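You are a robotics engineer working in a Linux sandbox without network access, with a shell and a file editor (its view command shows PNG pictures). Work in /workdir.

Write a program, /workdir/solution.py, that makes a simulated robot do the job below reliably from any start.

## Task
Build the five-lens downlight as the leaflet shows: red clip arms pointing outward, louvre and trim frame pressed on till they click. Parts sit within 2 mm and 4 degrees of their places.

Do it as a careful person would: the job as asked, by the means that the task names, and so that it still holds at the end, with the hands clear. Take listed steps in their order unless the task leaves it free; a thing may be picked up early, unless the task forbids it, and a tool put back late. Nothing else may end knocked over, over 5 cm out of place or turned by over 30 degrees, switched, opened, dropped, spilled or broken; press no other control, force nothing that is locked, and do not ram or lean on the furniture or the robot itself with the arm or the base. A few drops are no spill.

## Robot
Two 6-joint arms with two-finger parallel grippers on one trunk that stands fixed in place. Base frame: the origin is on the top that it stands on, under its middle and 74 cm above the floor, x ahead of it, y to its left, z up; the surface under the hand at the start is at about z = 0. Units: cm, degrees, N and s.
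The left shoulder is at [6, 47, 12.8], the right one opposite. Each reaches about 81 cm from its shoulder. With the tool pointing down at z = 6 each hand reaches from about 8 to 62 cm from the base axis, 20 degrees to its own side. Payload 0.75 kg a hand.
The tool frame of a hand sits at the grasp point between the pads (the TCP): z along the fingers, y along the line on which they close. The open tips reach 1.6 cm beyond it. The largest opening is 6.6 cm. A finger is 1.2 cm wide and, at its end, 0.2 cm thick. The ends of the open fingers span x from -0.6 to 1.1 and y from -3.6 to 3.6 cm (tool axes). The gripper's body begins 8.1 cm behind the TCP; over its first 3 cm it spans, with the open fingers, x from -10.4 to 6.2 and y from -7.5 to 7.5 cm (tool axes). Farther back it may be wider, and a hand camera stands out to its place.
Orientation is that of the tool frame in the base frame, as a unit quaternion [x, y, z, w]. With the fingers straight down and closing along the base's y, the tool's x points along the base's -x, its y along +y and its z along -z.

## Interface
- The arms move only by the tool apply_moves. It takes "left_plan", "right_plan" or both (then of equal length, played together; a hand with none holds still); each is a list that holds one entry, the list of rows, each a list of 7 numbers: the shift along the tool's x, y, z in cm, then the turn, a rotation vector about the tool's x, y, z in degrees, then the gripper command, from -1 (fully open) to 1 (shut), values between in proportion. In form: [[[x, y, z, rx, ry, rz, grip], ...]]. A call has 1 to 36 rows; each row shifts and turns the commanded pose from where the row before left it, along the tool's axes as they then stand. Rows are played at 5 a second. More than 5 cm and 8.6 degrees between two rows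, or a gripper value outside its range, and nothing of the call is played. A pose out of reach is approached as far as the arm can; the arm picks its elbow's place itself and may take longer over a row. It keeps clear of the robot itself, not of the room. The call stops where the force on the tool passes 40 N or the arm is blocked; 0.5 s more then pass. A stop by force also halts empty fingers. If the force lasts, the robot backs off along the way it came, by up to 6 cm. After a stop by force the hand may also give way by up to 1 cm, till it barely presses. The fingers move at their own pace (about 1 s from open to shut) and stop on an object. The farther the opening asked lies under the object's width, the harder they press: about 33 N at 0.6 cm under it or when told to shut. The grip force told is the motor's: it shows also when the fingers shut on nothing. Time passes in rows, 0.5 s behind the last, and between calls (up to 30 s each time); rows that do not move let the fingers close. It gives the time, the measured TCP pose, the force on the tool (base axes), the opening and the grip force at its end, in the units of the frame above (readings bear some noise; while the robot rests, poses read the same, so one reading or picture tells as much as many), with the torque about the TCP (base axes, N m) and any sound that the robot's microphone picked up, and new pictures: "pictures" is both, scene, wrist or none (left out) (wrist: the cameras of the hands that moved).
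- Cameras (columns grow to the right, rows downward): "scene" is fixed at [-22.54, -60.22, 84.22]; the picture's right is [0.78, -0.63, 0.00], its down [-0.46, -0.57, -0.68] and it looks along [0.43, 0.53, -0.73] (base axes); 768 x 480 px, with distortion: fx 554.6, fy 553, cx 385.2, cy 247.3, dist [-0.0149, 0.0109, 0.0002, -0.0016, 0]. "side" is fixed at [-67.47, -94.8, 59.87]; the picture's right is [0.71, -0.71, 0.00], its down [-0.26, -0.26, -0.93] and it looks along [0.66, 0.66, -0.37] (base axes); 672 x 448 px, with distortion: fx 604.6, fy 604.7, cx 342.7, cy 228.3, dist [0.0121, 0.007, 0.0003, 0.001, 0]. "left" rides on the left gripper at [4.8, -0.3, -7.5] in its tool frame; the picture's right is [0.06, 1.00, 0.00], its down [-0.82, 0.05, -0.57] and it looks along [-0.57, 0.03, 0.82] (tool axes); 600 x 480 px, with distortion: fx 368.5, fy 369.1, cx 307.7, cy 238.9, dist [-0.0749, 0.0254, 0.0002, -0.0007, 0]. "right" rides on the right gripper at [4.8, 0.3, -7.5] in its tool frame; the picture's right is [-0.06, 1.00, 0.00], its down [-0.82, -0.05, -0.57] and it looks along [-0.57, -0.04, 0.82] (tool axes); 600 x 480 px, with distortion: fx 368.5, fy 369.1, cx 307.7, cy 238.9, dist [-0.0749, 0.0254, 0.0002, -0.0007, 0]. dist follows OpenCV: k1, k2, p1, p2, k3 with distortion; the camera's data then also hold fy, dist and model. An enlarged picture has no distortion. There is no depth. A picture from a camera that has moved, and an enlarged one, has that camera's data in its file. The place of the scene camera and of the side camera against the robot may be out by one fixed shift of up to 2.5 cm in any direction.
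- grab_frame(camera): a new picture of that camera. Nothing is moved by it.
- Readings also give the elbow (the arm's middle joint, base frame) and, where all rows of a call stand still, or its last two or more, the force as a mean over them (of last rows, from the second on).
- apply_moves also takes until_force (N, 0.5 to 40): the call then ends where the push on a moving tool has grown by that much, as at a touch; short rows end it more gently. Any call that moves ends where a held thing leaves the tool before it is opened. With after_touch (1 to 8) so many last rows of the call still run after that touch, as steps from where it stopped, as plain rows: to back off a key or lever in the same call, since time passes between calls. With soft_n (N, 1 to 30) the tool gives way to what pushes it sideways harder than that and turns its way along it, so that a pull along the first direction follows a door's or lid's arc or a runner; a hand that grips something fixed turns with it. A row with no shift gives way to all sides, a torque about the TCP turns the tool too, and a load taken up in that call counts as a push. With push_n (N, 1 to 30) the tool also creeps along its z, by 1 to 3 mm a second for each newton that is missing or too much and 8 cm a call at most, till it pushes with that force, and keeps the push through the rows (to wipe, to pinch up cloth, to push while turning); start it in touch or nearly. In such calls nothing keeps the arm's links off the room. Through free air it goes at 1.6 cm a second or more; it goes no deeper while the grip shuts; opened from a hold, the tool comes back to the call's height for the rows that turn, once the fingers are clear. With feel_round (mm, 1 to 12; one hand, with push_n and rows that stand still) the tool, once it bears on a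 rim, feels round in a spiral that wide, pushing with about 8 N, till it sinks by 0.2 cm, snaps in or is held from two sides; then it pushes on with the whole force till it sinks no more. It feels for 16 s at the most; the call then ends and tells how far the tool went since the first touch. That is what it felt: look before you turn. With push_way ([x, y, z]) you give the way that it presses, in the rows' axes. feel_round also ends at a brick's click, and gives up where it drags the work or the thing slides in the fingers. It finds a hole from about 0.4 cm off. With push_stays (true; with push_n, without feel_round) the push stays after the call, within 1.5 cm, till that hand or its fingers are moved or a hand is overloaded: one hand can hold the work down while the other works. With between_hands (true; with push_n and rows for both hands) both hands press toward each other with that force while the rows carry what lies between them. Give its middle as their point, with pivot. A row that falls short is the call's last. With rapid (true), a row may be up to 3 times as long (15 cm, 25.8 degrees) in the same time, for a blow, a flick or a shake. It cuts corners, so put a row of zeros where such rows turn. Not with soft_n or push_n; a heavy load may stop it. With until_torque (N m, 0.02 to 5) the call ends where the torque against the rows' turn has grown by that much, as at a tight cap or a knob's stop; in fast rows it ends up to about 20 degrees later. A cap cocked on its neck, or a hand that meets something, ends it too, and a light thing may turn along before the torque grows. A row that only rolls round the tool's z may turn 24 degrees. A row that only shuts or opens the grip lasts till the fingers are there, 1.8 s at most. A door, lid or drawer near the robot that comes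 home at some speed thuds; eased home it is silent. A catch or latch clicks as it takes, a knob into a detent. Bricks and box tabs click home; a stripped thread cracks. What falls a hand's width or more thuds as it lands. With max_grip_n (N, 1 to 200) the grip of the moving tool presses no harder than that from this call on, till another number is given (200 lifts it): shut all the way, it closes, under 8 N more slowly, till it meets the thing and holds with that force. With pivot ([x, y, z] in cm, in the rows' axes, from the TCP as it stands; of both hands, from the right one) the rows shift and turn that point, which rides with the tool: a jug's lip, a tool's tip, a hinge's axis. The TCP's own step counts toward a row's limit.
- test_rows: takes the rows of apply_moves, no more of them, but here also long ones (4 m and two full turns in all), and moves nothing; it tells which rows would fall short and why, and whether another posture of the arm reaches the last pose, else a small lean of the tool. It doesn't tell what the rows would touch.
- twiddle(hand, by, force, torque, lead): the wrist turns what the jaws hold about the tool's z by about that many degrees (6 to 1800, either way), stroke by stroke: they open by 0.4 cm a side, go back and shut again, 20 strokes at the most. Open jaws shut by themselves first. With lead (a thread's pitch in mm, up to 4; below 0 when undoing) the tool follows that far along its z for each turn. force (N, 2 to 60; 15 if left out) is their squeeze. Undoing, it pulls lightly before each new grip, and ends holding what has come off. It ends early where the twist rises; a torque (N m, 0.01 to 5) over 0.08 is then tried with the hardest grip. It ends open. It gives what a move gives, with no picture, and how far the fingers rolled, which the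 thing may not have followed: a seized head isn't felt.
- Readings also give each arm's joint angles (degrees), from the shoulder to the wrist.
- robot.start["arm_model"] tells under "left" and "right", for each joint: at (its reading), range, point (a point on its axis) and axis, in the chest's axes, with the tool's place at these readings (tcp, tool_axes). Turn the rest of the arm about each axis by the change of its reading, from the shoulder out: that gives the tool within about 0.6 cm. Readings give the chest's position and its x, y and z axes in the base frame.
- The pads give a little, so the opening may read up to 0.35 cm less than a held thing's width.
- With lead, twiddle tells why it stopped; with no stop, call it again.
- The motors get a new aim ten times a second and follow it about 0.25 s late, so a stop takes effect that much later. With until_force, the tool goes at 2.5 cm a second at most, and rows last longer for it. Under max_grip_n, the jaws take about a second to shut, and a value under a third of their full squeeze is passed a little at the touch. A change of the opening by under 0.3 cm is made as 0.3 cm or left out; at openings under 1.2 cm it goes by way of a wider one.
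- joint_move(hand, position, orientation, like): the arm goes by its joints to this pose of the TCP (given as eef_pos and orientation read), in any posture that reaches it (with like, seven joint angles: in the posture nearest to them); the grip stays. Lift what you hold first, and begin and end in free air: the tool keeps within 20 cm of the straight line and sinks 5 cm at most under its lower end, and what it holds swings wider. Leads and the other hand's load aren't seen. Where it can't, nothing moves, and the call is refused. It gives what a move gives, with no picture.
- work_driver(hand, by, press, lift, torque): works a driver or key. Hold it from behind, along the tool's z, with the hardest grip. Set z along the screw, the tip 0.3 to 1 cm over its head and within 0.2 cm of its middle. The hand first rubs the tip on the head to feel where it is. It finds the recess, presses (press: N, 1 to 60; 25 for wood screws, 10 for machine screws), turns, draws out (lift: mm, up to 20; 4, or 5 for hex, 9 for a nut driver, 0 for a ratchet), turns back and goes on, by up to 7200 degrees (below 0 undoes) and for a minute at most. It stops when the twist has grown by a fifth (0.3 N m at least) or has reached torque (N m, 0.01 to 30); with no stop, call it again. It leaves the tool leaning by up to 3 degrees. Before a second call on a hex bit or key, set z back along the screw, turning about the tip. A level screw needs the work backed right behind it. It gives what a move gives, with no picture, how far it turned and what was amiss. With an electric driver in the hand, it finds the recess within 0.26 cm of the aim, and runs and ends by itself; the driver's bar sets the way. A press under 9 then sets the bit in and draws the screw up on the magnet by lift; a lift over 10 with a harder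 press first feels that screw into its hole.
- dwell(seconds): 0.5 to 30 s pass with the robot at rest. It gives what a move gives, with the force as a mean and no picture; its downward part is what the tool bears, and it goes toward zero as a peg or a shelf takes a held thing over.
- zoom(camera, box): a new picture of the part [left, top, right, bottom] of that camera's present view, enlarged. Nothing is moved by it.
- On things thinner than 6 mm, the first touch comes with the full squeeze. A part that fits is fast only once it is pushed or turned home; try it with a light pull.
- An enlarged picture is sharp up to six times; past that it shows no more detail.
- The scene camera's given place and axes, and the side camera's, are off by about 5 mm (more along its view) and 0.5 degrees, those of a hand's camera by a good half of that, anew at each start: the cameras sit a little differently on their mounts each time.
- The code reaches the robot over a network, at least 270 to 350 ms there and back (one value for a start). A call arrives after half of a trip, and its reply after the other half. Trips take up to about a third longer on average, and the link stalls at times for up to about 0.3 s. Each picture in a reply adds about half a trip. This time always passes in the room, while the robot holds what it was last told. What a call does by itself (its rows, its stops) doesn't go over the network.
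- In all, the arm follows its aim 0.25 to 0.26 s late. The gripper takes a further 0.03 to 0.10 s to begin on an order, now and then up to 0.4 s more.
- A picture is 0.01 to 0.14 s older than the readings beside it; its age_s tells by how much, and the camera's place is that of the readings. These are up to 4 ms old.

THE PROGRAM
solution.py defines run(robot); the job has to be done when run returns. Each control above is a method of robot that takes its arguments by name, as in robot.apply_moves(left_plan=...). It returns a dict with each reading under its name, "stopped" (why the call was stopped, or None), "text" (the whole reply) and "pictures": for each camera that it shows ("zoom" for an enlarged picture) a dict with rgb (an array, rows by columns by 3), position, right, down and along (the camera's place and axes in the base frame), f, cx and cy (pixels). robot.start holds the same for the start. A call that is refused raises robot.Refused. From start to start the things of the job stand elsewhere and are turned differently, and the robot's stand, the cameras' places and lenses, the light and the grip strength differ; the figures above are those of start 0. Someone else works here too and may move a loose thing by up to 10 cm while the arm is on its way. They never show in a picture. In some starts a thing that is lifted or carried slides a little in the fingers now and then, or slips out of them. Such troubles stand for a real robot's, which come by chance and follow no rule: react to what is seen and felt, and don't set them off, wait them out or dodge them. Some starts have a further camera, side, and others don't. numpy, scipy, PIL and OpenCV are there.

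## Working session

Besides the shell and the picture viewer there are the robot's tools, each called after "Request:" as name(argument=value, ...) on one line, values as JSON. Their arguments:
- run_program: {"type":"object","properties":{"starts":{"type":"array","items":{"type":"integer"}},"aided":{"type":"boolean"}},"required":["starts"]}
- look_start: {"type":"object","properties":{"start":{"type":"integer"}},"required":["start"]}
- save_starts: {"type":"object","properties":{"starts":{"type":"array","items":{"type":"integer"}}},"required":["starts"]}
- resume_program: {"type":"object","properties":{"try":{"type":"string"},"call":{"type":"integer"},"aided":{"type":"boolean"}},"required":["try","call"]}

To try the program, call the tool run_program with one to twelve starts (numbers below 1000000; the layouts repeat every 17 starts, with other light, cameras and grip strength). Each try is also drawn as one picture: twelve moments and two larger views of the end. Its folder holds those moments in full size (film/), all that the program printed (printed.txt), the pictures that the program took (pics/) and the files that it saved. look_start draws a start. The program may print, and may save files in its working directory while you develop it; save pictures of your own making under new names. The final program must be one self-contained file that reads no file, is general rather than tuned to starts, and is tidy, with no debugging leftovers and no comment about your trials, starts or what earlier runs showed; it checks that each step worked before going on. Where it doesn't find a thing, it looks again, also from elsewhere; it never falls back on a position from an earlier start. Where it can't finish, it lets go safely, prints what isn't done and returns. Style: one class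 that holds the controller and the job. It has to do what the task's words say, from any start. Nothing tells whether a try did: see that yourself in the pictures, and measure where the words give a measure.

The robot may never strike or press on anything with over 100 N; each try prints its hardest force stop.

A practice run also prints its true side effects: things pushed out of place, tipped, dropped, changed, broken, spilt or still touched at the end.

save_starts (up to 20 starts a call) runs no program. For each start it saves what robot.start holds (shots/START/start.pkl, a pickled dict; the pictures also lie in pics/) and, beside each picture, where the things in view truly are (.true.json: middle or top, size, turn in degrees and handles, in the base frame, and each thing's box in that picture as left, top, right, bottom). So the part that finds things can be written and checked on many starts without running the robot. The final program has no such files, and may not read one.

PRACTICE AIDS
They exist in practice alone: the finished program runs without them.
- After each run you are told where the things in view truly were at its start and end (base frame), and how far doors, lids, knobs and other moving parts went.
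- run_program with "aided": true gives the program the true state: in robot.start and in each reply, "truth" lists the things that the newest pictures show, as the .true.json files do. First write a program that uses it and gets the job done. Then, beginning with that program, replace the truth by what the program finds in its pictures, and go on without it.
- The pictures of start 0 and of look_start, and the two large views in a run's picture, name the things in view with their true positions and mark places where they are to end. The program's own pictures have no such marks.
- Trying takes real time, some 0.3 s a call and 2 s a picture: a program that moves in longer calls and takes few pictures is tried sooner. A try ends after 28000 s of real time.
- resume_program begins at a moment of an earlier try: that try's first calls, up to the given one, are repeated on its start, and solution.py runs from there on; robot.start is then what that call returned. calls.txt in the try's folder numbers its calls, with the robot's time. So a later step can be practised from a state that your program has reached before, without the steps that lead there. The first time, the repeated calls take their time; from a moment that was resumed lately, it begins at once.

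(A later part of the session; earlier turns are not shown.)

```bash
cd /workdir; sed -n 271,540p dev/src/h_job.py
```

```text
                      for guesses in ASTRAY[:1 if score > 0.2 else None]]
            self.log("   wedged", *[round(stray.support, 2) for stray in strays])
            stray = max((stray for stray in strays if abs(seen_from(part.pose, stray.pose)[X]) < PITCH / 2 + 0.05),
                        key=lambda stray: stray.support, default=found)
            score, found = min(score, found.support - stray.support + 0.03), stray
        elif score < 0:
            guesses = [part.pose @ shift(x, 0, z) for x, z in product((-1, 0, 1), (0.4, 1.0))]
            found = max(found, locate(view, shape, guesses, 15, others), key=lambda f: f.support)
        if score < 0.08: self.log("   stray", round(found.support, 2), seen_from(part.pose, found.pose))
        return score, found

    def inspect(self, hand, parts, doubt=0.0):
        """Check that parts sit in their seats, if need be from two sides.  Unseats and returns
        those that don't."""
        body, verdicts, pending = self.body, {part: [] for part in parts}, parts
        steep = 50 if any(part.kind == "lens" for part in parts) else 20

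        def total(part):
            return sum(score + part.fast for score, _ in verdicts[part]) - doubt

        for eye, anew in product((hand, HANDS[hand == "left"]), (False, True)):
            along = 0.6 * np.mean([part.seat[X, 3] for part in pending]) * (anew or eye != hand)
            view = self.side_view(eye, 20, steep, anew, along)
            if view is None:
                continue
            guesses = variants(view, body.pose, (-2, 0, 2), (-0.03, 0, 0.03))
            seen = locate(view, self.product, guesses, 15 if body.seen_by == eye else 45)
            if seen.support < 0.55:
                rest = assembled([thing for thing in self.things if thing.seat is not None and thing not in parts])
                seen = max(seen, locate(view, rest, guesses, 45), key=lambda found: found.support)
            self.log("inspect", round(seen.support, 2))
            if seen.support < 0.38:
                with suppress(Setback):
                    self.see_body(eye)
                continue
            self.note("body", seen.pose).seen_by = eye
            for part in pending:
                verdict = self.judge(view, part)
                if verdict:
                    verdict[1].pose = inv(body.pose) @ verdict[1].pose
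                    verdicts[part].append(verdict)
            pending = [part for part in pending if len(verdicts[part]) < 1 + (total(part) < 0.08)]
            if not pending:
                break
        wrong = [part for part in parts if total(part) < 0]
        for part in wrong:
            self.set_seat(part, None)
            best = max((found for _, found in verdicts[part]), key=lambda found: found.support, default=None)
            if best and best.support > 0.45 + 1.6 * doubt:
                part.pose = body.pose @ best.pose
            else:
                self.lose(part)
        return wrong

    # ---- the job

    def free_seats(self, kind):
        taken = [thing.seat[:3, 3] for thing in self.things if thing.kind == kind and thing.seat is not None]
        return [seat for seat in SEATS[kind] if all(norm(seat[:3, 3] - place) > 1 for place in taken)]

    def to_do(self):
        return [kind for kind in SEATS for _ in self.free_seats(kind)]

    def seek(self, kind):
        """Search for a part, and stand it up if it has toppled.  Returns whether it was found."""
        for _ in range(4):
            if not self.search([kind], self.last_seen):
                self.fallen.add(kind)
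                return False
            if self.known(kind):
                return True
            part = next(thing for thing in self.things if upright(thing.kind) == kind)
            self.pick(self.best_hand(part), part)
            self.put_away()
        raise Setback(f"the {kind} could not be stood up")

    def set_up_body(self):
        """Leave the body where the arms can work on it, or clear such a place and carry it there.
        Returns whether it was moved."""
        body = self.body
        for _ in range(6):
            if body not in self.held.values():
                self.put_away()
            if not self.seek("body"):
                raise Setback("the body was not found")
            site, blockers = self.choose_site()
            self.log("site", None if site is None else (site[:2, 3], heading_of(site)), [b.kind for b in blockers])
            self.site = body.pose if site is None else site
            if site is None:
                return False
            if not blockers:
                break
            self.pick(self.best_hand(blockers[0]), blockers[0])
        else:
            raise Setback("the place for the body could not be cleared")
        if not self.holder():
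            extra = {hand: self.moving_costs(hand, site) for hand in HANDS}
            hand = min(HANDS, key=lambda hand: (self.pick_costs(hand, body) + extra[hand]).min())
            self.pick(hand, body, extra[hand])
        hand, sites = self.holder(), site @ symmetries("body")
        self.set_down(hand, sites[self.pose_costs(hand, sites @ inv(body.in_hand), self.assembly()).argmin()])
        self.see_body(hand)
        return True

    def check_seats(self, kind, doubt):
        """See whether a part that has gone missing lies in or on a free seat."""
        places, seats = self.last_seen, self.free_seats(kind)
        strays = [Thing(kind, self.body.pose @ seat) for seat in seats]
        for stray, seat in zip(strays, seats):
            self.things.append(stray)
            self.set_seat(stray, seat)
        self.inspect(self.body.seen_by or "left", strays, doubt)
        self.last_seen, self.mislaid = places, False

    def find(self, kind):
        """Make sure that a loose part of this kind is known, unless it has fallen into its seat."""
        if not self.seek("body"):
            raise Setback("the body was not found")
        if self.mislaid and not any(self.on_body(thing.pose) for thing in self.known(kind)):
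            self.check_seats(kind, 0.1)
        if self.free_seats(kind) and not self.seek(kind):
            self.check_seats(kind, 0.02)
            if self.free_seats(kind) and not self.known(kind):
                raise Setback(f"no {kind} was found")

    def fetch(self, kind):
        """Pick up a part of this kind, if possible with a grasp that lets it be fitted, or else
        move the body first."""
        body, options = self.body, []
        fitting = {hand: np.min([self.direct_costs(hand, kind, body.pose @ seat)
                                 for seat in self.free_seats(kind)], 0) for hand in HANDS}
        astray = [thing for thing in self.known(kind) if self.on_body(thing.pose)]
        for hand, thing in product(HANDS, astray or self.known(kind)):
            extra = np.minimum(fitting[hand], 40)
            options.append(((self.pick_costs(hand, thing) + extra).min() - (body.seen_by == hand), hand, thing, extra))
        cost, hand, thing, extra = min(options, key=lambda option: option[0])
        awkward = min(costs.min() for costs in fitting.values()) > HOPELESS or kind == "board" and cost > 39
        if awkward and self.persist(self.set_up_body):
            return
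        self.log("fetch", kind, hand, round(cost, 1), thing.pose[:3, 3])
        if cost == np.inf:
            places = [thing.pose[:2, 3] for thing in self.known(kind)]
            self.search([kind] * (len(places) + 1), places)
            raise Setback(f"the {kind} is out of reach")
        if cost < 39 and body.seen_by != hand:
            self.see_body(hand)
        self.pick(hand, thing, extra)

    def add(self, kind):
        """Fit one part of this kind, by way of the table if it needs a new grasp."""
        for _ in range(5):
            if not self.holder():
                self.find(kind)
                if not self.free_seats(kind):
                    return
                self.fetch(kind)
            if not self.holder():
                continue
            hand, body = self.holder(), self.body
            part, seats = self.held[hand], self.free_seats(kind)
            grasp = inv(part.in_hand)
            self.log("in hand", seen_from(np.eye(4), grasp), self.gap(hand))
            usable = suits(kind, grasp, spare=1.0) and part.misses < 3
            if usable and body.seen_by != hand and min(
                    self.place_costs(hand, kind, body.pose @ seat, grasp[None]).min() for seat in seats) < HOPELESS:
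                self.see_body(hand)
            cost = np.array([self.place_costs(hand, kind, body.pose @ seat, grasp[None])[:, 0] for seat in seats])
            if usable and cost.min() < HOPELESS:
                cost += np.abs(symmetries(kind, True)[:, 0, 1]) * 3
                number, variant = np.unravel_index(cost.argmin(), cost.shape)
                self.place(hand, seats[number] @ symmetries(kind, True)[variant])
                last = kind in SMALL and not self.free_seats(kind)
                due = [thing for thing in self.assembly() if thing is part or last and thing.kind in SMALL]
                if self.inspect(hand, due):
                    raise Setback(f"not everything sits right after fitting the {kind}")
                return
            self.set_down(hand, self.choose_rest(hand, seats))
        raise Setback(f"no grasp of the {kind} lets it be fitted")

    def next_step(self):
        """Do what comes next in the leaflet's order, given what is done."""
        part = self.holder() and self.held[self.holder()]
        loose = [thing for thing in self.assembly() if thing.kind in PRESSED and not thing.fast]
        if part is self.body:
            self.set_up_body()
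        elif part and part.kind != self.undone()[0]:
            self.put_away()
        elif loose:
            self.press_home(loose[0])
        else:
            self.add(self.to_do()[0])

    def undone(self):
        return [thing.kind for thing in self.assembly() if thing.kind in PRESSED and not thing.fast] + self.to_do()

    def recover(self):
        """After a setback, lift the hands clear and forget what they no longer hold."""
        for hand in HANDS:
            part = self.held[hand]
            if self.dropped(hand):
                self.held[hand] = None
                self.lose(part)
                self.fallen.add(upright(part.kind))
                self.last_seen, self.mislaid = [self.pose(hand)[:2, 3]], True
            if self.pose(hand)[2, 3] < 9:
                self.glide(hand, shift(z=10 - self.pose(hand)[2, 3]) @ self.pose(hand), 1.0)

    def look_anew(self):
        """Forget the loose things, in case one of them was mistaken, and look for them again."""
        for thing in self.things:
            thing.evidence = 0.0
        self.things = [thing for thing in self.things if thing.kind not in SEATS or thing.seat is not None
                       or self.carried(thing) or self.on_body(thing.pose)]
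        self.balked = []
        self.look_round()

    def persist(self, step, *arguments, tries=9):
        """Carry out a step, and try it again after a setback."""
        for attempt in range(tries):
            try:
                if attempt in (4, 7):
                    self.look_anew()
                return step(*arguments)
            except Setback as setback:
                print(f"Setback: {setback}.")
                self.recover()
                if attempt == tries - 1:
                    raise

    def put_away(self):
        """Set down whatever is still held, gently, wherever there is room."""
        hand = self.holder()
        if hand:
            self.set_down(hand, self.choose_rest(hand, []))

    def build(self):
        """Do the whole job, and say what is left undone if that proves impossible."""
        with suppress(Setback):
            self.persist(self.survey)
            self.persist(self.search, ["body"] + self.to_do())
            self.persist(self.set_up_body)
            for _ in range(30):
                if self.undone():
                    self.persist(self.next_step)
        with suppress(Setback):
            self.persist(self.put_away, tries=3)
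        for hand in HANDS:
            if self.held[hand] and self.park(hand):
                with suppress(Setback):
                    self.lower(hand, shift(z=-self.pose(hand)[2, 3]) @ self.pose(hand), 0.5)
                self.let_go(hand)
            self.park(hand)
        print("Not done: " + ", ".join(self.undone()) if self.undone() else "The downlight is built.")

    def log(self, *words):
        pass


def run(robot):
    Downlight(robot).build()
```

```bash
cd /workdir; cat dev/src/e_motion.py
```

```text
# ------------------------------------------------------------- controller and job

SIDE_WALL, FRONT_WALL = 57.5, 64.0  # the arms keep inside these
MAST_BALLS = np.array([[0, 0, 2.5, 6.0]] + [[-0.27 * z, 0, z, 3.8] for z in range(8, 70, 4)])
FOOT_BALLS = np.array([[x, y, z, r] for x, y, _ in SHOULDER.values() for z, r in ((0, 8), (12, 8.5))])
PARKED = {"left": standing(32, 44, 180, 22), "right": standing(32, -47, 180, 22)}
SITE_BALLS = np.array([[x, 0, 2, 3.2 if abs(x) < 8 else 2.0] for x in range(-10, 11, 2)])
APPROACH = 9.0  # a part is first looked at from this far above its grasp
PLAY = 1.3  # the fingers open this much wider than the part
HOVER = 3.0  # a part is lined up this far above its seat
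AWAY = {"left": np.array([-0.5, -1, 0]), "right": np.array([-0.5, 1, 0])}  # where reach runs out
HOPELESS = 100  # moves that cost this much are not tried


def pauses(kind):
    """Where a held part pauses on its way into a seat, far enough aside for the camera to see
    the body below it."""
    aside = 2.0 + 0.75 * WIDTH[kind]
    first = shift(-5, 1.5 * aside) if kind == "clip" else shift(0, aside)
    return first @ shift(z=HOVER + 3.5), shift(0, aside, HOVER), shift(0, -aside, HOVER)


@dataclass(eq=False)
class Thing:
    """Something on the table.  A part has a pose in the hand while it is held, and
    a seat in the body's frame once it is fitted."""
    kind: str
    pose: np.ndarray
    in_hand: np.ndarray = None
    seat: np.ndarray = None
    fast: bool = False  # whether it has clicked
    seen_by: str = None  # the hand that has last seen it from close by
    evidence: float = 0.0  # how well a picture has matched it where it is
    misses: int = 0  # failed attempts to fit it with its present grasp


class Setback(Exception):
    """An attempt went wrong in a way that another attempt may put right."""


class Downlight:
    """Drives the two arms and builds the downlight step by step."""

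    def __init__(self, robot):
        self.robot = robot
        self.state = robot.start
        self.random = np.random.default_rng(0)
        self.offsets = {hand: np.zeros(6) for hand in HANDS}  # true joint angles less read ones
        self.doubt = {hand: np.diag([0.5, 0.6, 0.8, 2.5, 2.5, 3.0]) ** 2 for hand in HANDS}
        self.aim = {hand: self.joints(hand) for hand in HANDS}  # commanded joint angles
        self.slack = {hand: np.zeros(6) for hand in HANDS}
        self.aim_known = {hand: False for hand in HANDS}
        self.opening = {hand: FULL_GAP for hand in HANDS}
        self.mount = {}
        self.held = {hand: None for hand in HANDS}
        self.clicks = 0  # how many have been heard
        self.balked = []  # (hand, posture, penalty, spread) of moves that have gone wrong
        self.things = []
        self.body = Thing("body", np.eye(4))
        self.site = np.eye(4)  # where the body is to stand
        self.last_seen = []  # where to look first for something that has gone missing
        self.fallen = set()  # the kinds of part that may have toppled
        self.mislaid = False  # whether a part that has gone missing may lie on the body
        self.product = shape_of("body")  # the body with all that has been fitted to it

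    # ---- readings

    def joints(self, hand):
        tool = shift(*self.state[f"{hand}_eef_pos"])
        tool[:3, :3] = Rotation.from_quat(self.state[f"{hand}_orientation"]).as_matrix()
        return posture(hand, tool @ TOOL_TO_PINCH, reached=True) + self.offsets[hand]

    def pose(self, hand):
        return hand_pose(hand, self.joints(hand))

    def gap(self, hand):
        return self.state[f"{hand}_finger_gap"]

    def bearing(self, hand):
        """Whether the hand rests on something, by more force than friction could account for."""
        return self.state[f"{hand}_wrist_force"][Z] > 22

    # ---- moving

    def rows(self, hand, postures):
        commands = np.array([self.aim[hand], *postures]) - self.offsets[hand]
        tools = hand_pose(hand, commands) @ inv(TOOL_TO_PINCH)
        grip = 1 - 2 * self.opening[hand] / FULL_GAP
        return [[*map(float, seen_from(a, b)), grip] for a, b in zip(tools, tools[1:])]

    def play(self, hand, postures, rest=1, **options):
        """Lead the command through postures.  Returns False if the call was cut short."""
        postures = list(postures)
        postures += [postures[-1] if postures else self.aim[hand]] * rest
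        for first in range(0, len(postures), 36):
            batch = postures[first:first + 36]
            lag = self.aim[hand] - self.joints(hand)
            plan = {f"{hand}_plan": [self.rows(hand, batch)]}
            try:
                self.state = self.robot.apply_moves(**plan, **options)
            except self.robot.Refused as refusal:
                raise Setback("a move was refused") from refusal
            self.clicks += bool(re.search("heard:.*(snap|click)", self.state["text"]))
            if self.state["stopped"] or "out of reach" in self.state["text"]:
                self.aim[hand], self.slack[hand] = self.joints(hand), np.zeros(6)
                self.aim_known[hand] = False
                return False
            self.aim[hand] = batch[-1]
            taken_up = batch[-1] - self.joints(hand) - lag
            self.slack[hand] = np.clip(self.slack[hand] + taken_up, -DEAD_BAND, DEAD_BAND)
        return True

    def reset_aim(self, hand):
        """Command the pose that the hand has, since rows only ever add to the command."""
        joints = self.joints(hand)
        try:
            self.state = self.robot.joint_move(hand=hand, position=self.state[f"{hand}_eef_pos"],
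                                               orientation=self.state[f"{hand}_orientation"])
        except self.robot.Refused:
            return
        self.aim[hand], self.aim_known[hand] = joints, True

    def lead(self, hand, change):
        """What each joint's command needs in addition to get over its friction."""
        share = np.clip(np.abs(change) / [0.04, 0.08, 0.08, 0.08, 0.08, 0.12], 0, 1) ** 2
        return share * (DEAD_BAND * np.sign(change) - self.slack[hand]) * [1, 1, 1, 0, 0, 1]

    def glide(self, hand, goal, pace=1.5, rest=1, **options):
        """Move the measured pose along a straight line to goal, pace cm to a row."""
        here = self.pose(hand)
        step = between(here, goal)
        count = int(max(norm(step[:3]) / pace, norm(step[3:]) / (3 * pace))) + 1
        line = np.array([moved(here, step * n / count) for n in range(1, count + 1)])
        changes = posture(hand, line) - self.joints(hand)
        if np.isnan(changes).any() or np.abs(np.diff(changes, axis=0, prepend=0)).max() > 30:
            return False
        return self.play(hand, self.aim[hand] + self.lead(hand, changes[-1]) + changes, rest, **options)

    def nudge(self, hand, error):
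        """One small move that takes out an error, above all in x, y and heading."""
        weights = np.array([30, 30, 10, 1, 1, 5.0])
        rates = jacobian(hand, self.joints(hand)) * weights[:, None]
        change = np.linalg.solve(rates.T @ rates + np.diag([1, 8, 4, 1, 1, 0.2]), rates.T @ (weights * error))
        return self.play(hand, [self.aim[hand] + self.lead(hand, change) + change * [1, 1, 1, 0.8, 0.8, 1]])

    def settle(self, hand, goal, within=0.06, tries=8):
        """Nudge the hand until it rests on goal.  Returns whether it does."""
        for _ in range(tries):
            error = between(self.pose(hand), goal)
            if norm(error[:2]) < within and np.all(
                    np.abs(error[2:]) < np.array([0.0, 0.7, 0.7, 0.1]) + 2 * within):
                return True
            error[2:5] -= np.clip(error[2:5], [-0.04, -0.4, -0.4], [0.04, 0.4, 0.4])
            before = self.aim[hand]
            if norm(error[:3]) > 2 or norm(error[3:]) > 6 or not self.nudge(hand, error):
                return False
            if self.bearing(hand):
                self.play(hand, [before])
                return False
        return False

    def reach(self, hand, goal, within=0.15, pace=1.5):
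        """Glide to goal and settle there."""
        if not self.glide(hand, goal, pace):
            raise Setback("the arm was stopped")
        self.settle(hand, goal, within)
        if norm(between(self.pose(hand), goal)[:3]) > 0.3 + 2 * within:
            raise Setback("the arm fell short")

    def set_opening(self, hand, opening):
        self.opening[hand] = float(np.clip(opening, 0, FULL_GAP))
        self.play(hand, [], rest=2)

    # ---- keeping clear

    def carried(self, thing):
        return (thing if thing.seat is None else self.body) in self.held.values()

    def clearance(self, balls, ignore=(), floor=0.0):
        """Least distance from balls to the table and the things on it."""
        centres, radii = balls[..., :3], balls[..., 3]
        room = centres[..., 2] - floor
        for thing in self.things:
            if thing not in ignore and not self.carried(thing):
                for planes in bounds_of(thing.kind):
                    planes = planes @ inv(thing.pose)
                    room = np.minimum(room, (centres @ planes[:, :3].T + planes[:, 3]).max(-1))
        return (room - radii).min(-1)

    def arm_room(self, hand, joints, extra=None, ignore=(), floor=0.0, other_parked=False):
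        """Least distance from an arm to the room, the things and the rest of the robot."""
        result = np.full(joints.shape[:-1], -9.0)
        possible = joint_room(hand, joints - self.offsets[hand]) >= 0
        balls = arm_balls(hand, joints[possible], extra)
        other = HANDS[hand == "left"]
        other_joints = posture(other, PARKED[other]) if other_parked else self.joints(other)
        trunk = np.vstack([MAST_BALLS, arm_balls(other, other_joints, finger_balls(5)[::8])])
        room = self.clearance(balls, ignore, floor)
        room = np.minimum(room, ([FRONT_WALL, SIDE_WALL] - balls[..., :2] - balls[..., 3:]).min((-1, -2)))
        for mine, fixed in ((balls, trunk), (balls[..., len(UPPER_ARM_BALLS) + 1:, :], FOOT_BALLS)):
            square = ((mine[..., :3] ** 2).sum(-1)[..., None] + (fixed[:, :3] ** 2).sum(-1)
                      - 2 * mine[..., :3] @ fixed[:, :3].T)
            apart = np.sqrt(np.maximum(square, 0)) - mine[..., 3:] - fixed[:, 3]
            room = np.minimum(room, apart.min((-1, -2)))
        result[possible] = room
        return result

    def load_balls(self, hand):
        """Balls round the fingertips and round what they hold, with a margin."""
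        balls = np.array([[0, side * self.gap(hand) / 2, z, 1.5] for side in SIDES for z in (1, 5)])
        part = self.held[hand]
        return np.vstack([balls, placed_balls(part.in_hand, part_balls(part.kind))]) if part else balls

    def routes(self, hand, start, end):
        """Lists of postures that lead clear of everything from start to end, shortest first."""
        extra = self.load_balls(hand)

        def room(joints):
            return self.arm_room(hand, joints, extra, floor=2.5)

        def clear(a, b):
            line = room(np.linspace(a, b, int(np.abs(b - a).max() / 3) + 3))
            return line.min() >= min(0.5, line[0] - 0.3, line[-1] - 0.3)

        start = np.clip(start, *(np.add(limit[hand], self.offsets[hand]) + margin
                                 for limit, margin in ((JOINT_LOW, 0.01), (JOINT_HIGH, -0.01))))
        if clear(start, end):
            yield [end]
        middle = (start + end) / 2
        for size in (8, 20, 40):
            detours = middle + self.random.normal(size=(120, 6)) * size * [1, 1, 1, 0.6, 0.6, 2]
            detours = detours[room(detours) > 2]
            for via in detours[np.argsort(norm(detours - middle, axis=1))][:25]:
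                if clear(start, via) and clear(via, end):
                    yield [via, end]
        for _ in range(150):
            vias = np.array([start, end]) + self.random.normal(size=(2, 6)) * [15, 20, 25, 10, 20, 30]
            if room(vias).min() > 2 and clear(start, vias[0]) and clear(*vias) and clear(vias[1], end):
                yield [*vias, end]

    @staticmethod
    def path(hand, corners, pace):
        """Postures along straight joint moves, with the hand no more than pace cm apart."""
        postures = []
        for a, b in zip(corners, corners[1:]):
            time = np.linspace(0, 1, 41)
            line = hand_pose(hand, a + (b - a) * time[:, None])
            steps = np.array([between(p, q) for p, q in zip(line, line[1:])])
            cost = np.maximum((norm(steps[:, :3], axis=1) + 0.03 * norm(steps[:, 3:], axis=1)) / pace,
                              norm(steps[:, 3:], axis=1) / 7.5)
            total = np.r_[0, np.cumsum(cost + 1e-6)]
            marks = np.cumsum([0.4, 0.7] + [1.0] * int(max(total[-1] - 1, 0)) + [0.7, 0.35])
            share = np.interp(marks / marks[-1] * total[-1], total, time)
            postures += list(a + (b - a) * share[:, None])
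        return postures

    def passable(self, hand, postures):
        """Whether the robot's own check lets the hand follow postures."""
        stride = len(postures) // 35 + 1
        rows = self.rows(hand, postures[::-1][::stride][::-1])
        try:
            return "fall short" not in self.robot.test_rows(**{f"{hand}_plan": [rows]})["text"]
        except self.robot.Refused:
            return False

    def travel(self, hand, goal):
        """Bring the hand through free air to goal.  Returns whether it got there."""
        if not self.aim_known[hand]:
            self.reset_aim(hand)
        start, end = self.aim[hand], posture(hand, goal)
        if joint_room(hand, end - self.offsets[hand]) < 0:
            return False
        for _, route in zip(range(6), self.routes(hand, start, end)):
            postures = self.path(hand, [start, *route], 3.0 if self.held[hand] else 4.5)
            if self.passable(hand, postures):
                if not self.play(hand, postures, rest=2):
                    return False
                last = end - [start, *route][-2]
                self.slack[hand] = np.where(np.abs(last) > 2, DEAD_BAND * np.sign(last), self.slack[hand])
                return True
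        return False

    def park(self, hand):
        there = norm(between(self.pose(hand), PARKED[hand]) / [1, 1, 1, 3, 3, 3]) < 6
        return there or self.travel(hand, PARKED[hand])

    def make_way_for(self, hand):
        if not self.park(HANDS[hand == "left"]):
            raise Setback("the other arm could not make way")
```

```bash
cd /workdir; cat dev/src/f_sight.py
```

```text
    # ---- seeing

    def grab(self, hand):
        """A picture from a hand's camera, with the readings that go with it."""
        self.play(hand, [], pictures="wrist")
        return self.state["pictures"][hand]

    def calibrate(self, hand):
        """Find from the look of the fingertips where the camera sits on the hand."""
        picture = self.grab(hand)
        mount, gap = inv(self.pose(hand)) @ camera_pose(picture), self.gap(hand)
        view = masked(make_view(picture, mount), [finger_corners(gap, side, 3.2, 7.2) for side in SIDES])
        guesses = variants(view, np.eye(4), depths=np.linspace(-0.09, 0.09, 7))
        fingers = finger_shape(gap, 0.05)
        found = locate(view, fingers, guesses, 27, keep=5, spread=(1.0, 0.7))
        found = fit(view, fingers, found.pose, spread=(1.0, 0.7))
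        self.mount[hand] = inv(found.pose) @ mount if found.support > 0.5 else mount
        self.log("calibrate", round(found.support, 2), seen_from(np.eye(4), found.pose))
        return found.support > 0.8

    def view(self, hand, picture, load=False):
        """A hand's picture without what the robot hides.  With load, the fingertips and
        what they hold stay in."""
        pose, gap, part = self.pose(hand), self.gap(hand), self.held[hand]
        view = make_view(picture, pose @ self.mount[hand])
        view = masked(view, [carry(pose, finger_corners(gap + wider, side, low, 7.2)) for side in SIDES
                             for wider, low in ((0, 3 * load), (1, 3), (3, 4))], 3)
        if part and not load:
            view = masked(view, [carry(pose @ part.in_hand, shape_of(part.kind).corners)], 7)
        return view

    def look(self, hand):
        return self.view(hand, self.grab(hand))

    def holder(self):
        return next((hand for hand in HANDS if self.held[hand]), None)

    def known(self, kind):
        """The things of a kind that are known and not yet fitted."""
        return [thing for thing in self.things if thing.kind == kind and thing.seat is None]

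    def kit(self):
        """The pose of the kitting board, or None if it has not been seen."""
        return next((thing.pose for thing in self.known("kit")), None)

    def assembly(self):
        return [thing for thing in self.things if thing.kind == "body" or thing.seat is not None]

    def shape(self, thing):
        return self.product if thing.kind == "body" else shape_of(thing.kind)

    def neighbours(self, thing):
        """Shapes and poses of the things that may show beside or in front of a thing."""
        return [(self.shape(other), other.pose) for other in self.things
                if other is not thing and other.seat is None and other.kind != "leaflet"
                and other not in self.held.values() and norm((other.pose - thing.pose)[:2, 3])
                < self.shape(other).high[0] + self.shape(thing).high[0] + 2]

    def note(self, kind, pose, thing=None):
        """Record where a thing is.  What is fitted to the body goes with it."""
        if thing is None and kind not in SMALL:
            thing = self.body if kind == "body" else next(iter(self.known(kind)), None)
        thing = thing or Thing(kind, pose)
        if thing not in self.things:
            self.things.append(thing)
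        thing.pose = pose
        if kind == "body":
            for part in self.things:
                if part.seat is not None:
                    part.pose = pose @ part.seat
        return thing

    def level(self, hand, fits):
        """Learn a hand's joint offsets from fits of things that lie flat on the table."""
        doubt = self.doubt[hand] + np.diag([0.05, 0.1, 0.1, 0.25, 0.25, 0.2]) ** 2
        rates, change = jacobian(hand, self.joints(hand)), np.zeros(6)
        for found in fits:
            lever = (found.pose - self.pose(hand))[:3, 3]
            effect = np.vstack([rates[2] + np.radians(np.cross(rates[3:].T, lever)[:, 2]), rates[3:5]])
            flat = standing(*found.pose[:2, 3], heading_of(found.pose))
            miss = between(found.pose, flat)[2:5] - effect @ change
            noise = 4 * found.covariance[2:5, 2:5] + np.diag([0.15, 0.8, 0.8]) ** 2
            weight = inv(effect @ doubt @ effect.T + noise)
            if miss @ weight @ miss < 16:
                gain = doubt @ effect.T @ weight
                change, doubt = change + gain @ miss, doubt - gain @ effect @ doubt
        self.doubt[hand] = doubt
        self.offsets[hand], self.aim[hand] = self.offsets[hand] + change, self.aim[hand] + change

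    def find_leaflet(self, view, guesses):
        found = locate(view, shape_of("leaflet"), guesses, 27, keep=5, spread=(3, 2))
        if found.support > 0.5 and found.share > 0.2:
            pose = grounded(view, found.pose, 0.0)
            for leaflet in self.known("leaflet"):
                pose = moved(leaflet.pose, 0.4 * between(leaflet.pose, pose))
            self.note("leaflet", pose)

    def table_view(self, hand, picture, spare=0.0):
        """A hand's picture without the robot and the leaflet, which is taken larger by the share spare."""
        solids = [box(-1, 1, -1, 1, -1, 1) * 0.8 * ball[3] + ball[:3] for ball in MAST_BALLS[:10]]
        solids += [carry(leaflet.pose, shape_of("leaflet").corners * (1 + spare)) for leaflet in self.known("leaflet")]
        return masked(self.view(hand, picture), solids)

    def sight(self, view, kind, kit=None, height=0.0):
        """The best fit of a long thing, where it is known to be or anywhere else, or None."""
        shape = self.product if kind == "body" else shape_of(kind)
        under = [] if kit is None else [(shape_of("kit"), kit)]
        facing = [np.ones(3), -np.ones(3)] if kind == "kit" or kind in TOPPLED else [self.body.pose[:3, X]]
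        fits = find_long(view, shape, kit, under, height, facing)
        for thing in self.known(kind):
            fits = [found for found in fits if found.support * found.share > thing.evidence - 0.15
                    or norm((found.pose - thing.pose)[:2, 3]) < 14]
            found = locate(view, shape, variants(view, thing.pose, (-2, 0, 2)), 21, under, keep=2, spread=(1.0, 2.0))
            if found.support > 0.65 and found.share > (0.15 if kind == "kit" else 0.45):
                fits.append(found)
        return max(fits, key=lambda found: found.support + 0.2 * found.share, default=None)

    def sight_fallen(self, view, kind):
        """The kind and the fit of a long thing, which may have toppled."""
        best = self.sight(view, kind)
        least = max(best.support + 0.03, 0.7) if best else 0.7
        for other in [other for other in TOPPLED if upright(other) == kind and kind in self.fallen]:
            found = self.sight(view, other)
            if found and found.support > least:
                kind, best, least = other, found, found.support + 0.03
        return kind, best

    def take_stock(self, hand):
        """Look through a hand's camera and bring the list of things up to date.  Returns
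        those that were seen."""
        picture = self.grab(hand)
        view, before = self.table_view(hand, picture, 0.1), self.pose(hand)
        taken = [upright(thing.kind) for thing in self.things if thing.seat is not None or thing in self.held.values()]
        fits = [self.sight_fallen(view, kind) for kind in ("kit", "body", "carrier", "louvre", "trim")
                if kind not in taken]
        fits = {kind: found for kind, found in fits if found}
        self.level(hand, fits.values())
        seen = []
        for kind, found in fits.items():
            pose = self.pose(hand) @ inv(before) @ found.pose
            if kind == "body" and self.body.seen_by:
                if norm(between(self.body.pose, pose) / [1, 1, 2, 9, 9, 4]) < 2.5:
                    pose = self.body.pose
                else:
                    self.body.seen_by = None
            self.things = [thing for thing in self.things if thing.kind == kind or upright(thing.kind) != upright(kind)]
            self.fallen.discard(kind)
            seen.append(self.note(kind, pose))
            seen[-1].evidence = max(found.support * found.share, seen[-1].evidence - 0.03)

        view = self.view(hand, picture)
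        for leaflet in self.known("leaflet"):
            if shows(view, carry(leaflet.pose, np.linspace([0, -21, 0], [0, 21, 0], 20))).mean() > 0.4:
                self.find_leaflet(view, variants(view, leaflet.pose, (-4, 0, 4), slides=(-3, 0, 3)))
        view = self.table_view(hand, picture)
        if "board" not in taken:
            found = self.sight(view, "board", self.kit(), 1.5)
            seen += [self.note("board", found.pose)] if found else []
        view = masked(view, [carry(part.pose, shape_of(part.kind).corners) for part in self.assembly()
                             if not self.carried(part)], 2)
        for kind in SMALL:
            seen += self.note_small(view, kind) if self.free_seats(kind) else []
        for thing in list(self.things):
            if thing.kind in SEATS and thing.seat is None and thing not in seen + list(self.held.values()):
                if shows(view, carry(thing.pose, part_balls(thing.kind)[:, None, :3]
                                     + box(-1, 1, -1, 1, 0, 0)).reshape(-1, 3)).mean() > 0.9:
                    self.things.remove(thing)
        return seen

    def note_small(self, view, kind):
        """Record the loose lenses or clips that a view shows, and return them."""
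        large = [thing for thing in self.things if thing.kind not in (kind, "kit", "leaflet", "lens")
                 or thing.seat is not None]
        seen, kit = [], self.kit()
        for score, mark in spot(view, MARKS[kind][0], [0], 24, kit):
            x, y = mark[:2, 3]
            covered = any((planes @ inv(thing.pose) @ [x, y, thing.pose[2, 3] + 0.1, 1]).max() < 0.3
                          for thing in large if not self.carried(thing)
                          for planes in bounds_of(thing.kind))
            if score < 0.35 or covered:
                continue
            found = find_small(view, kind, x, y, kit)
            if found.support < {"lens": 0.66, "clip": 0.5}[kind] or found.share < 0.7:
                continue
            distance = {thing: norm(mark_of(kind, thing.pose) - mark_of(kind, found.pose))
                        for thing in self.known(kind) if thing not in self.held.values()}
            if all(distance[thing] > 1.5 for thing in seen):
                near = [thing for thing in distance if distance[thing] < 3.5 and thing not in seen]
                seen.append(self.note(kind, found.pose, min(near, key=distance.get, default=None)))
        return seen

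    def track(self, view, thing, reach=15, steady=False):
        """Fit a thing close to where it is expected.  With steady, its height is well known."""
        guesses = variants(view, thing.pose, (-2, 0, 2), (0,) if steady else (-0.03, 0, 0.03))
        swing = 0.7 if thing.kind == "lens" else 2.0 if steady else 3.0  # a lens's outline hides its tilt
        found = locate(view, self.shape(thing), guesses, reach, self.neighbours(thing), keep=2,
                       spread=(1.0, swing), firm=np.array([0, 0, 0.2]) if steady else None)
        self.log("  track", thing.kind, round(found.support, 2), seen_from(thing.pose, found.pose))
        if (found.support < (0.38 if thing is self.body else 0.45)
                or steady and abs((found.pose - thing.pose)[2, 3]) > 0.9):
            raise Setback(f"the {thing.kind} is not where it was")
        return found.pose

    def follow(self, view, thing, reach=15):
        """Note where a view shows a thing now.  It is lost if that is not close to where it was."""
        try:
            self.note(thing.kind, self.track(view, thing, reach), thing)
        except Setback:
            self.lose(thing)
            raise

    def dropped(self, hand):
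        return self.held[hand] and self.gap(hand) < WIDTH[self.held[hand].kind] - 0.6

    def check_hold(self, hand, picture, strict=True, margin=0.18):
        """See how the hand holds its part.  Returns whether the part has slid in the fingers, which
        is believed if it makes the picture match better by margin."""
        part, pose = self.held[hand], self.pose(hand)
        if self.dropped(hand):
            raise Setback(f"the {part.kind} is not in the fingers")
        view, shape, before = self.view(hand, picture, load=True), self.shape(part), pose @ part.in_hand
        others = [(finger_shape(max(self.gap(hand), WIDTH[part.kind]) + 0.08, 9), pose)] + [
            (self.shape(thing), thing.pose) for thing in self.things
            if thing is not part and thing.seat is None and norm((thing.pose - pose)[:2, 3]) < 40]
        found = kept = fit(view, shape, before, others, reaches=(3, 2), spread=(0.01, 0.1))
        if kept.support < 0.88 - margin:
            found = find_held(view, part, shape, pose, others)
            self.log("    refit", round(found.support, 2), seen_from(before, found.pose))
            if found.support < kept.support + min(margin, 0.5 * kept.support):
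                found = kept
        self.log("  hold", round(kept.support, 2), round(found.support, 2), seen_from(before, found.pose))
        if found.support < (0.22 if part.kind == "lens" else 0.45):
            part.misses += 1
            if strict:
                raise Setback(f"the {part.kind} is not seen in the fingers")
            return False
        part.in_hand = inv(pose) @ found.pose
        return norm(between(before, found.pose) / [1, 1, 1, 10, 10, 10]) > 0.15

    # ---- searching

    def vantages(self, hand, target, distance, steep=10, across=False):
        """Hand poses from which the camera sees the pose target, the most convenient first.
        The line of sight should be steep degrees off the vertical.  With across, the target's
        length should lie across the picture, above the fingertips."""
        angles = np.array(list(product(range(0, 360, 15), (-5, 10, 20, 30, 40, 50, 60))), float)
        slant = target @ turn(Z, angles[:, 0]) @ turn(Y, angles[:, 1])
        poses = slant @ shift(z=distance) @ turn(Y, -12 if across else -20) @ shift(-4.4, 0, -9.15)
        joints = posture(hand, poses)
        room = self.arm_room(hand, joints, self.load_balls(hand), floor=4.0)
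        sight = carry(slant, np.array([[0, 0, z] for z in np.linspace(4, distance, 12)]))
        hidden = (norm(sight[:, :, None] - MAST_BALLS[:, :3], axis=-1) < MAST_BALLS[:, 3]).any((1, 2))
        cost = (np.abs(np.nan_to_num(joints) - self.joints(hand)).max(1) / 6 + 40 * hidden
                + np.abs(angles[:, 1] - steep) * (1 + (steep > 30)) - 2 * np.minimum(room, 4)
                + across * 60 * np.cos(np.radians(angles[:, 0])) ** 2)
        return [poses[i] for i in np.argsort(cost) if room[i] > 1]

    def face(self, hand, target, distance, steep=10, across=False, anew=False):
        """Bring a hand's camera to where it sees target.  Returns whether that worked."""
        self.make_way_for(hand)
        if not self.held[hand]:
            self.opening[hand] = FULL_GAP
        poses = [pose for pose in self.vantages(hand, target, distance, steep, across)
                 if not anew or norm(between(self.pose(hand), pose)[3:]) > 22]
        return any(self.travel(hand, pose) for pose in poses[:3])

    def hints(self, kinds):
        """Places where the scene camera shows something like these parts."""
        for hand in HANDS:
            self.park(hand)
        picture = self.robot.grab_frame(camera="scene")["pictures"]["scene"]
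        view, places = make_view(picture, camera_pose(picture)), []
        for kind in kinds:
            shape, headings = (MARKS[kind][0], [0]) if kind in SMALL else (shape_of(kind), np.arange(0, 180, 6))
            spots = [pose[:2, 3] for score, pose in spot(view, shape, headings, 20, self.kit()) if score > 0.3]
            places += [place for place in spots if self.clearance(np.array([[*place, 1, 0]]), floor=-9) > 4][:3]
        return places

    def missing(self, wanted):
        there = [upright(thing.kind) for thing in self.things if thing.seat is None]
        return [kind for kind in dict.fromkeys(wanted) if there.count(kind) < wanted.count(kind)]

    def search(self, wanted, near=()):
        """Look until the wanted kinds of part are known: near the given places, where the
        scene camera hints, and then all over the table."""
        def places():
            yield from near
            yield from self.hints(self.missing(wanted))
            for side, x, y in product(SIDES, (45, 25, 5), (42, 24, 6)):
                yield np.array([x, side * y]) + self.random.uniform(-3, 3, 2)

        for x, y in places() if self.missing(wanted) else ():
            hand = min(HANDS, key=lambda hand: abs(SHOULDER[hand][Y] - y) + 30 * bool(self.held[hand]))
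            if self.face(hand, shift(x, y), 34):
                self.take_stock(hand)
            if not self.missing(wanted):
                break
        return not self.missing(wanted)

    def survey(self):
        """Find the leaflet, calibrate both hands and look the table over."""
        picture = self.state["pictures"]["scene"]
        self.find_leaflet(make_view(picture, camera_pose(picture)), [
            standing(*place) for place in product(range(25, 60, 10), range(-20, 21, 10), range(-14, 15, 7))])
        for hand in HANDS:
            for pose in (PARKED[hand], shift(-4) @ PARKED[hand] @ turn(Z, 30), PARKED[hand] @ turn(Z, -30)):
                self.travel(hand, pose)
                if self.calibrate(hand):
                    break
        self.look_round()

    def look_round(self):
        for hand, side in zip(HANDS[::-1], SIDES[::-1]):
            for x, y in ((34, 30), (14, 26), (8, 8), (30, 6)):
                if self.face(hand, shift(x, side * y), 42):
                    self.take_stock(hand)
```

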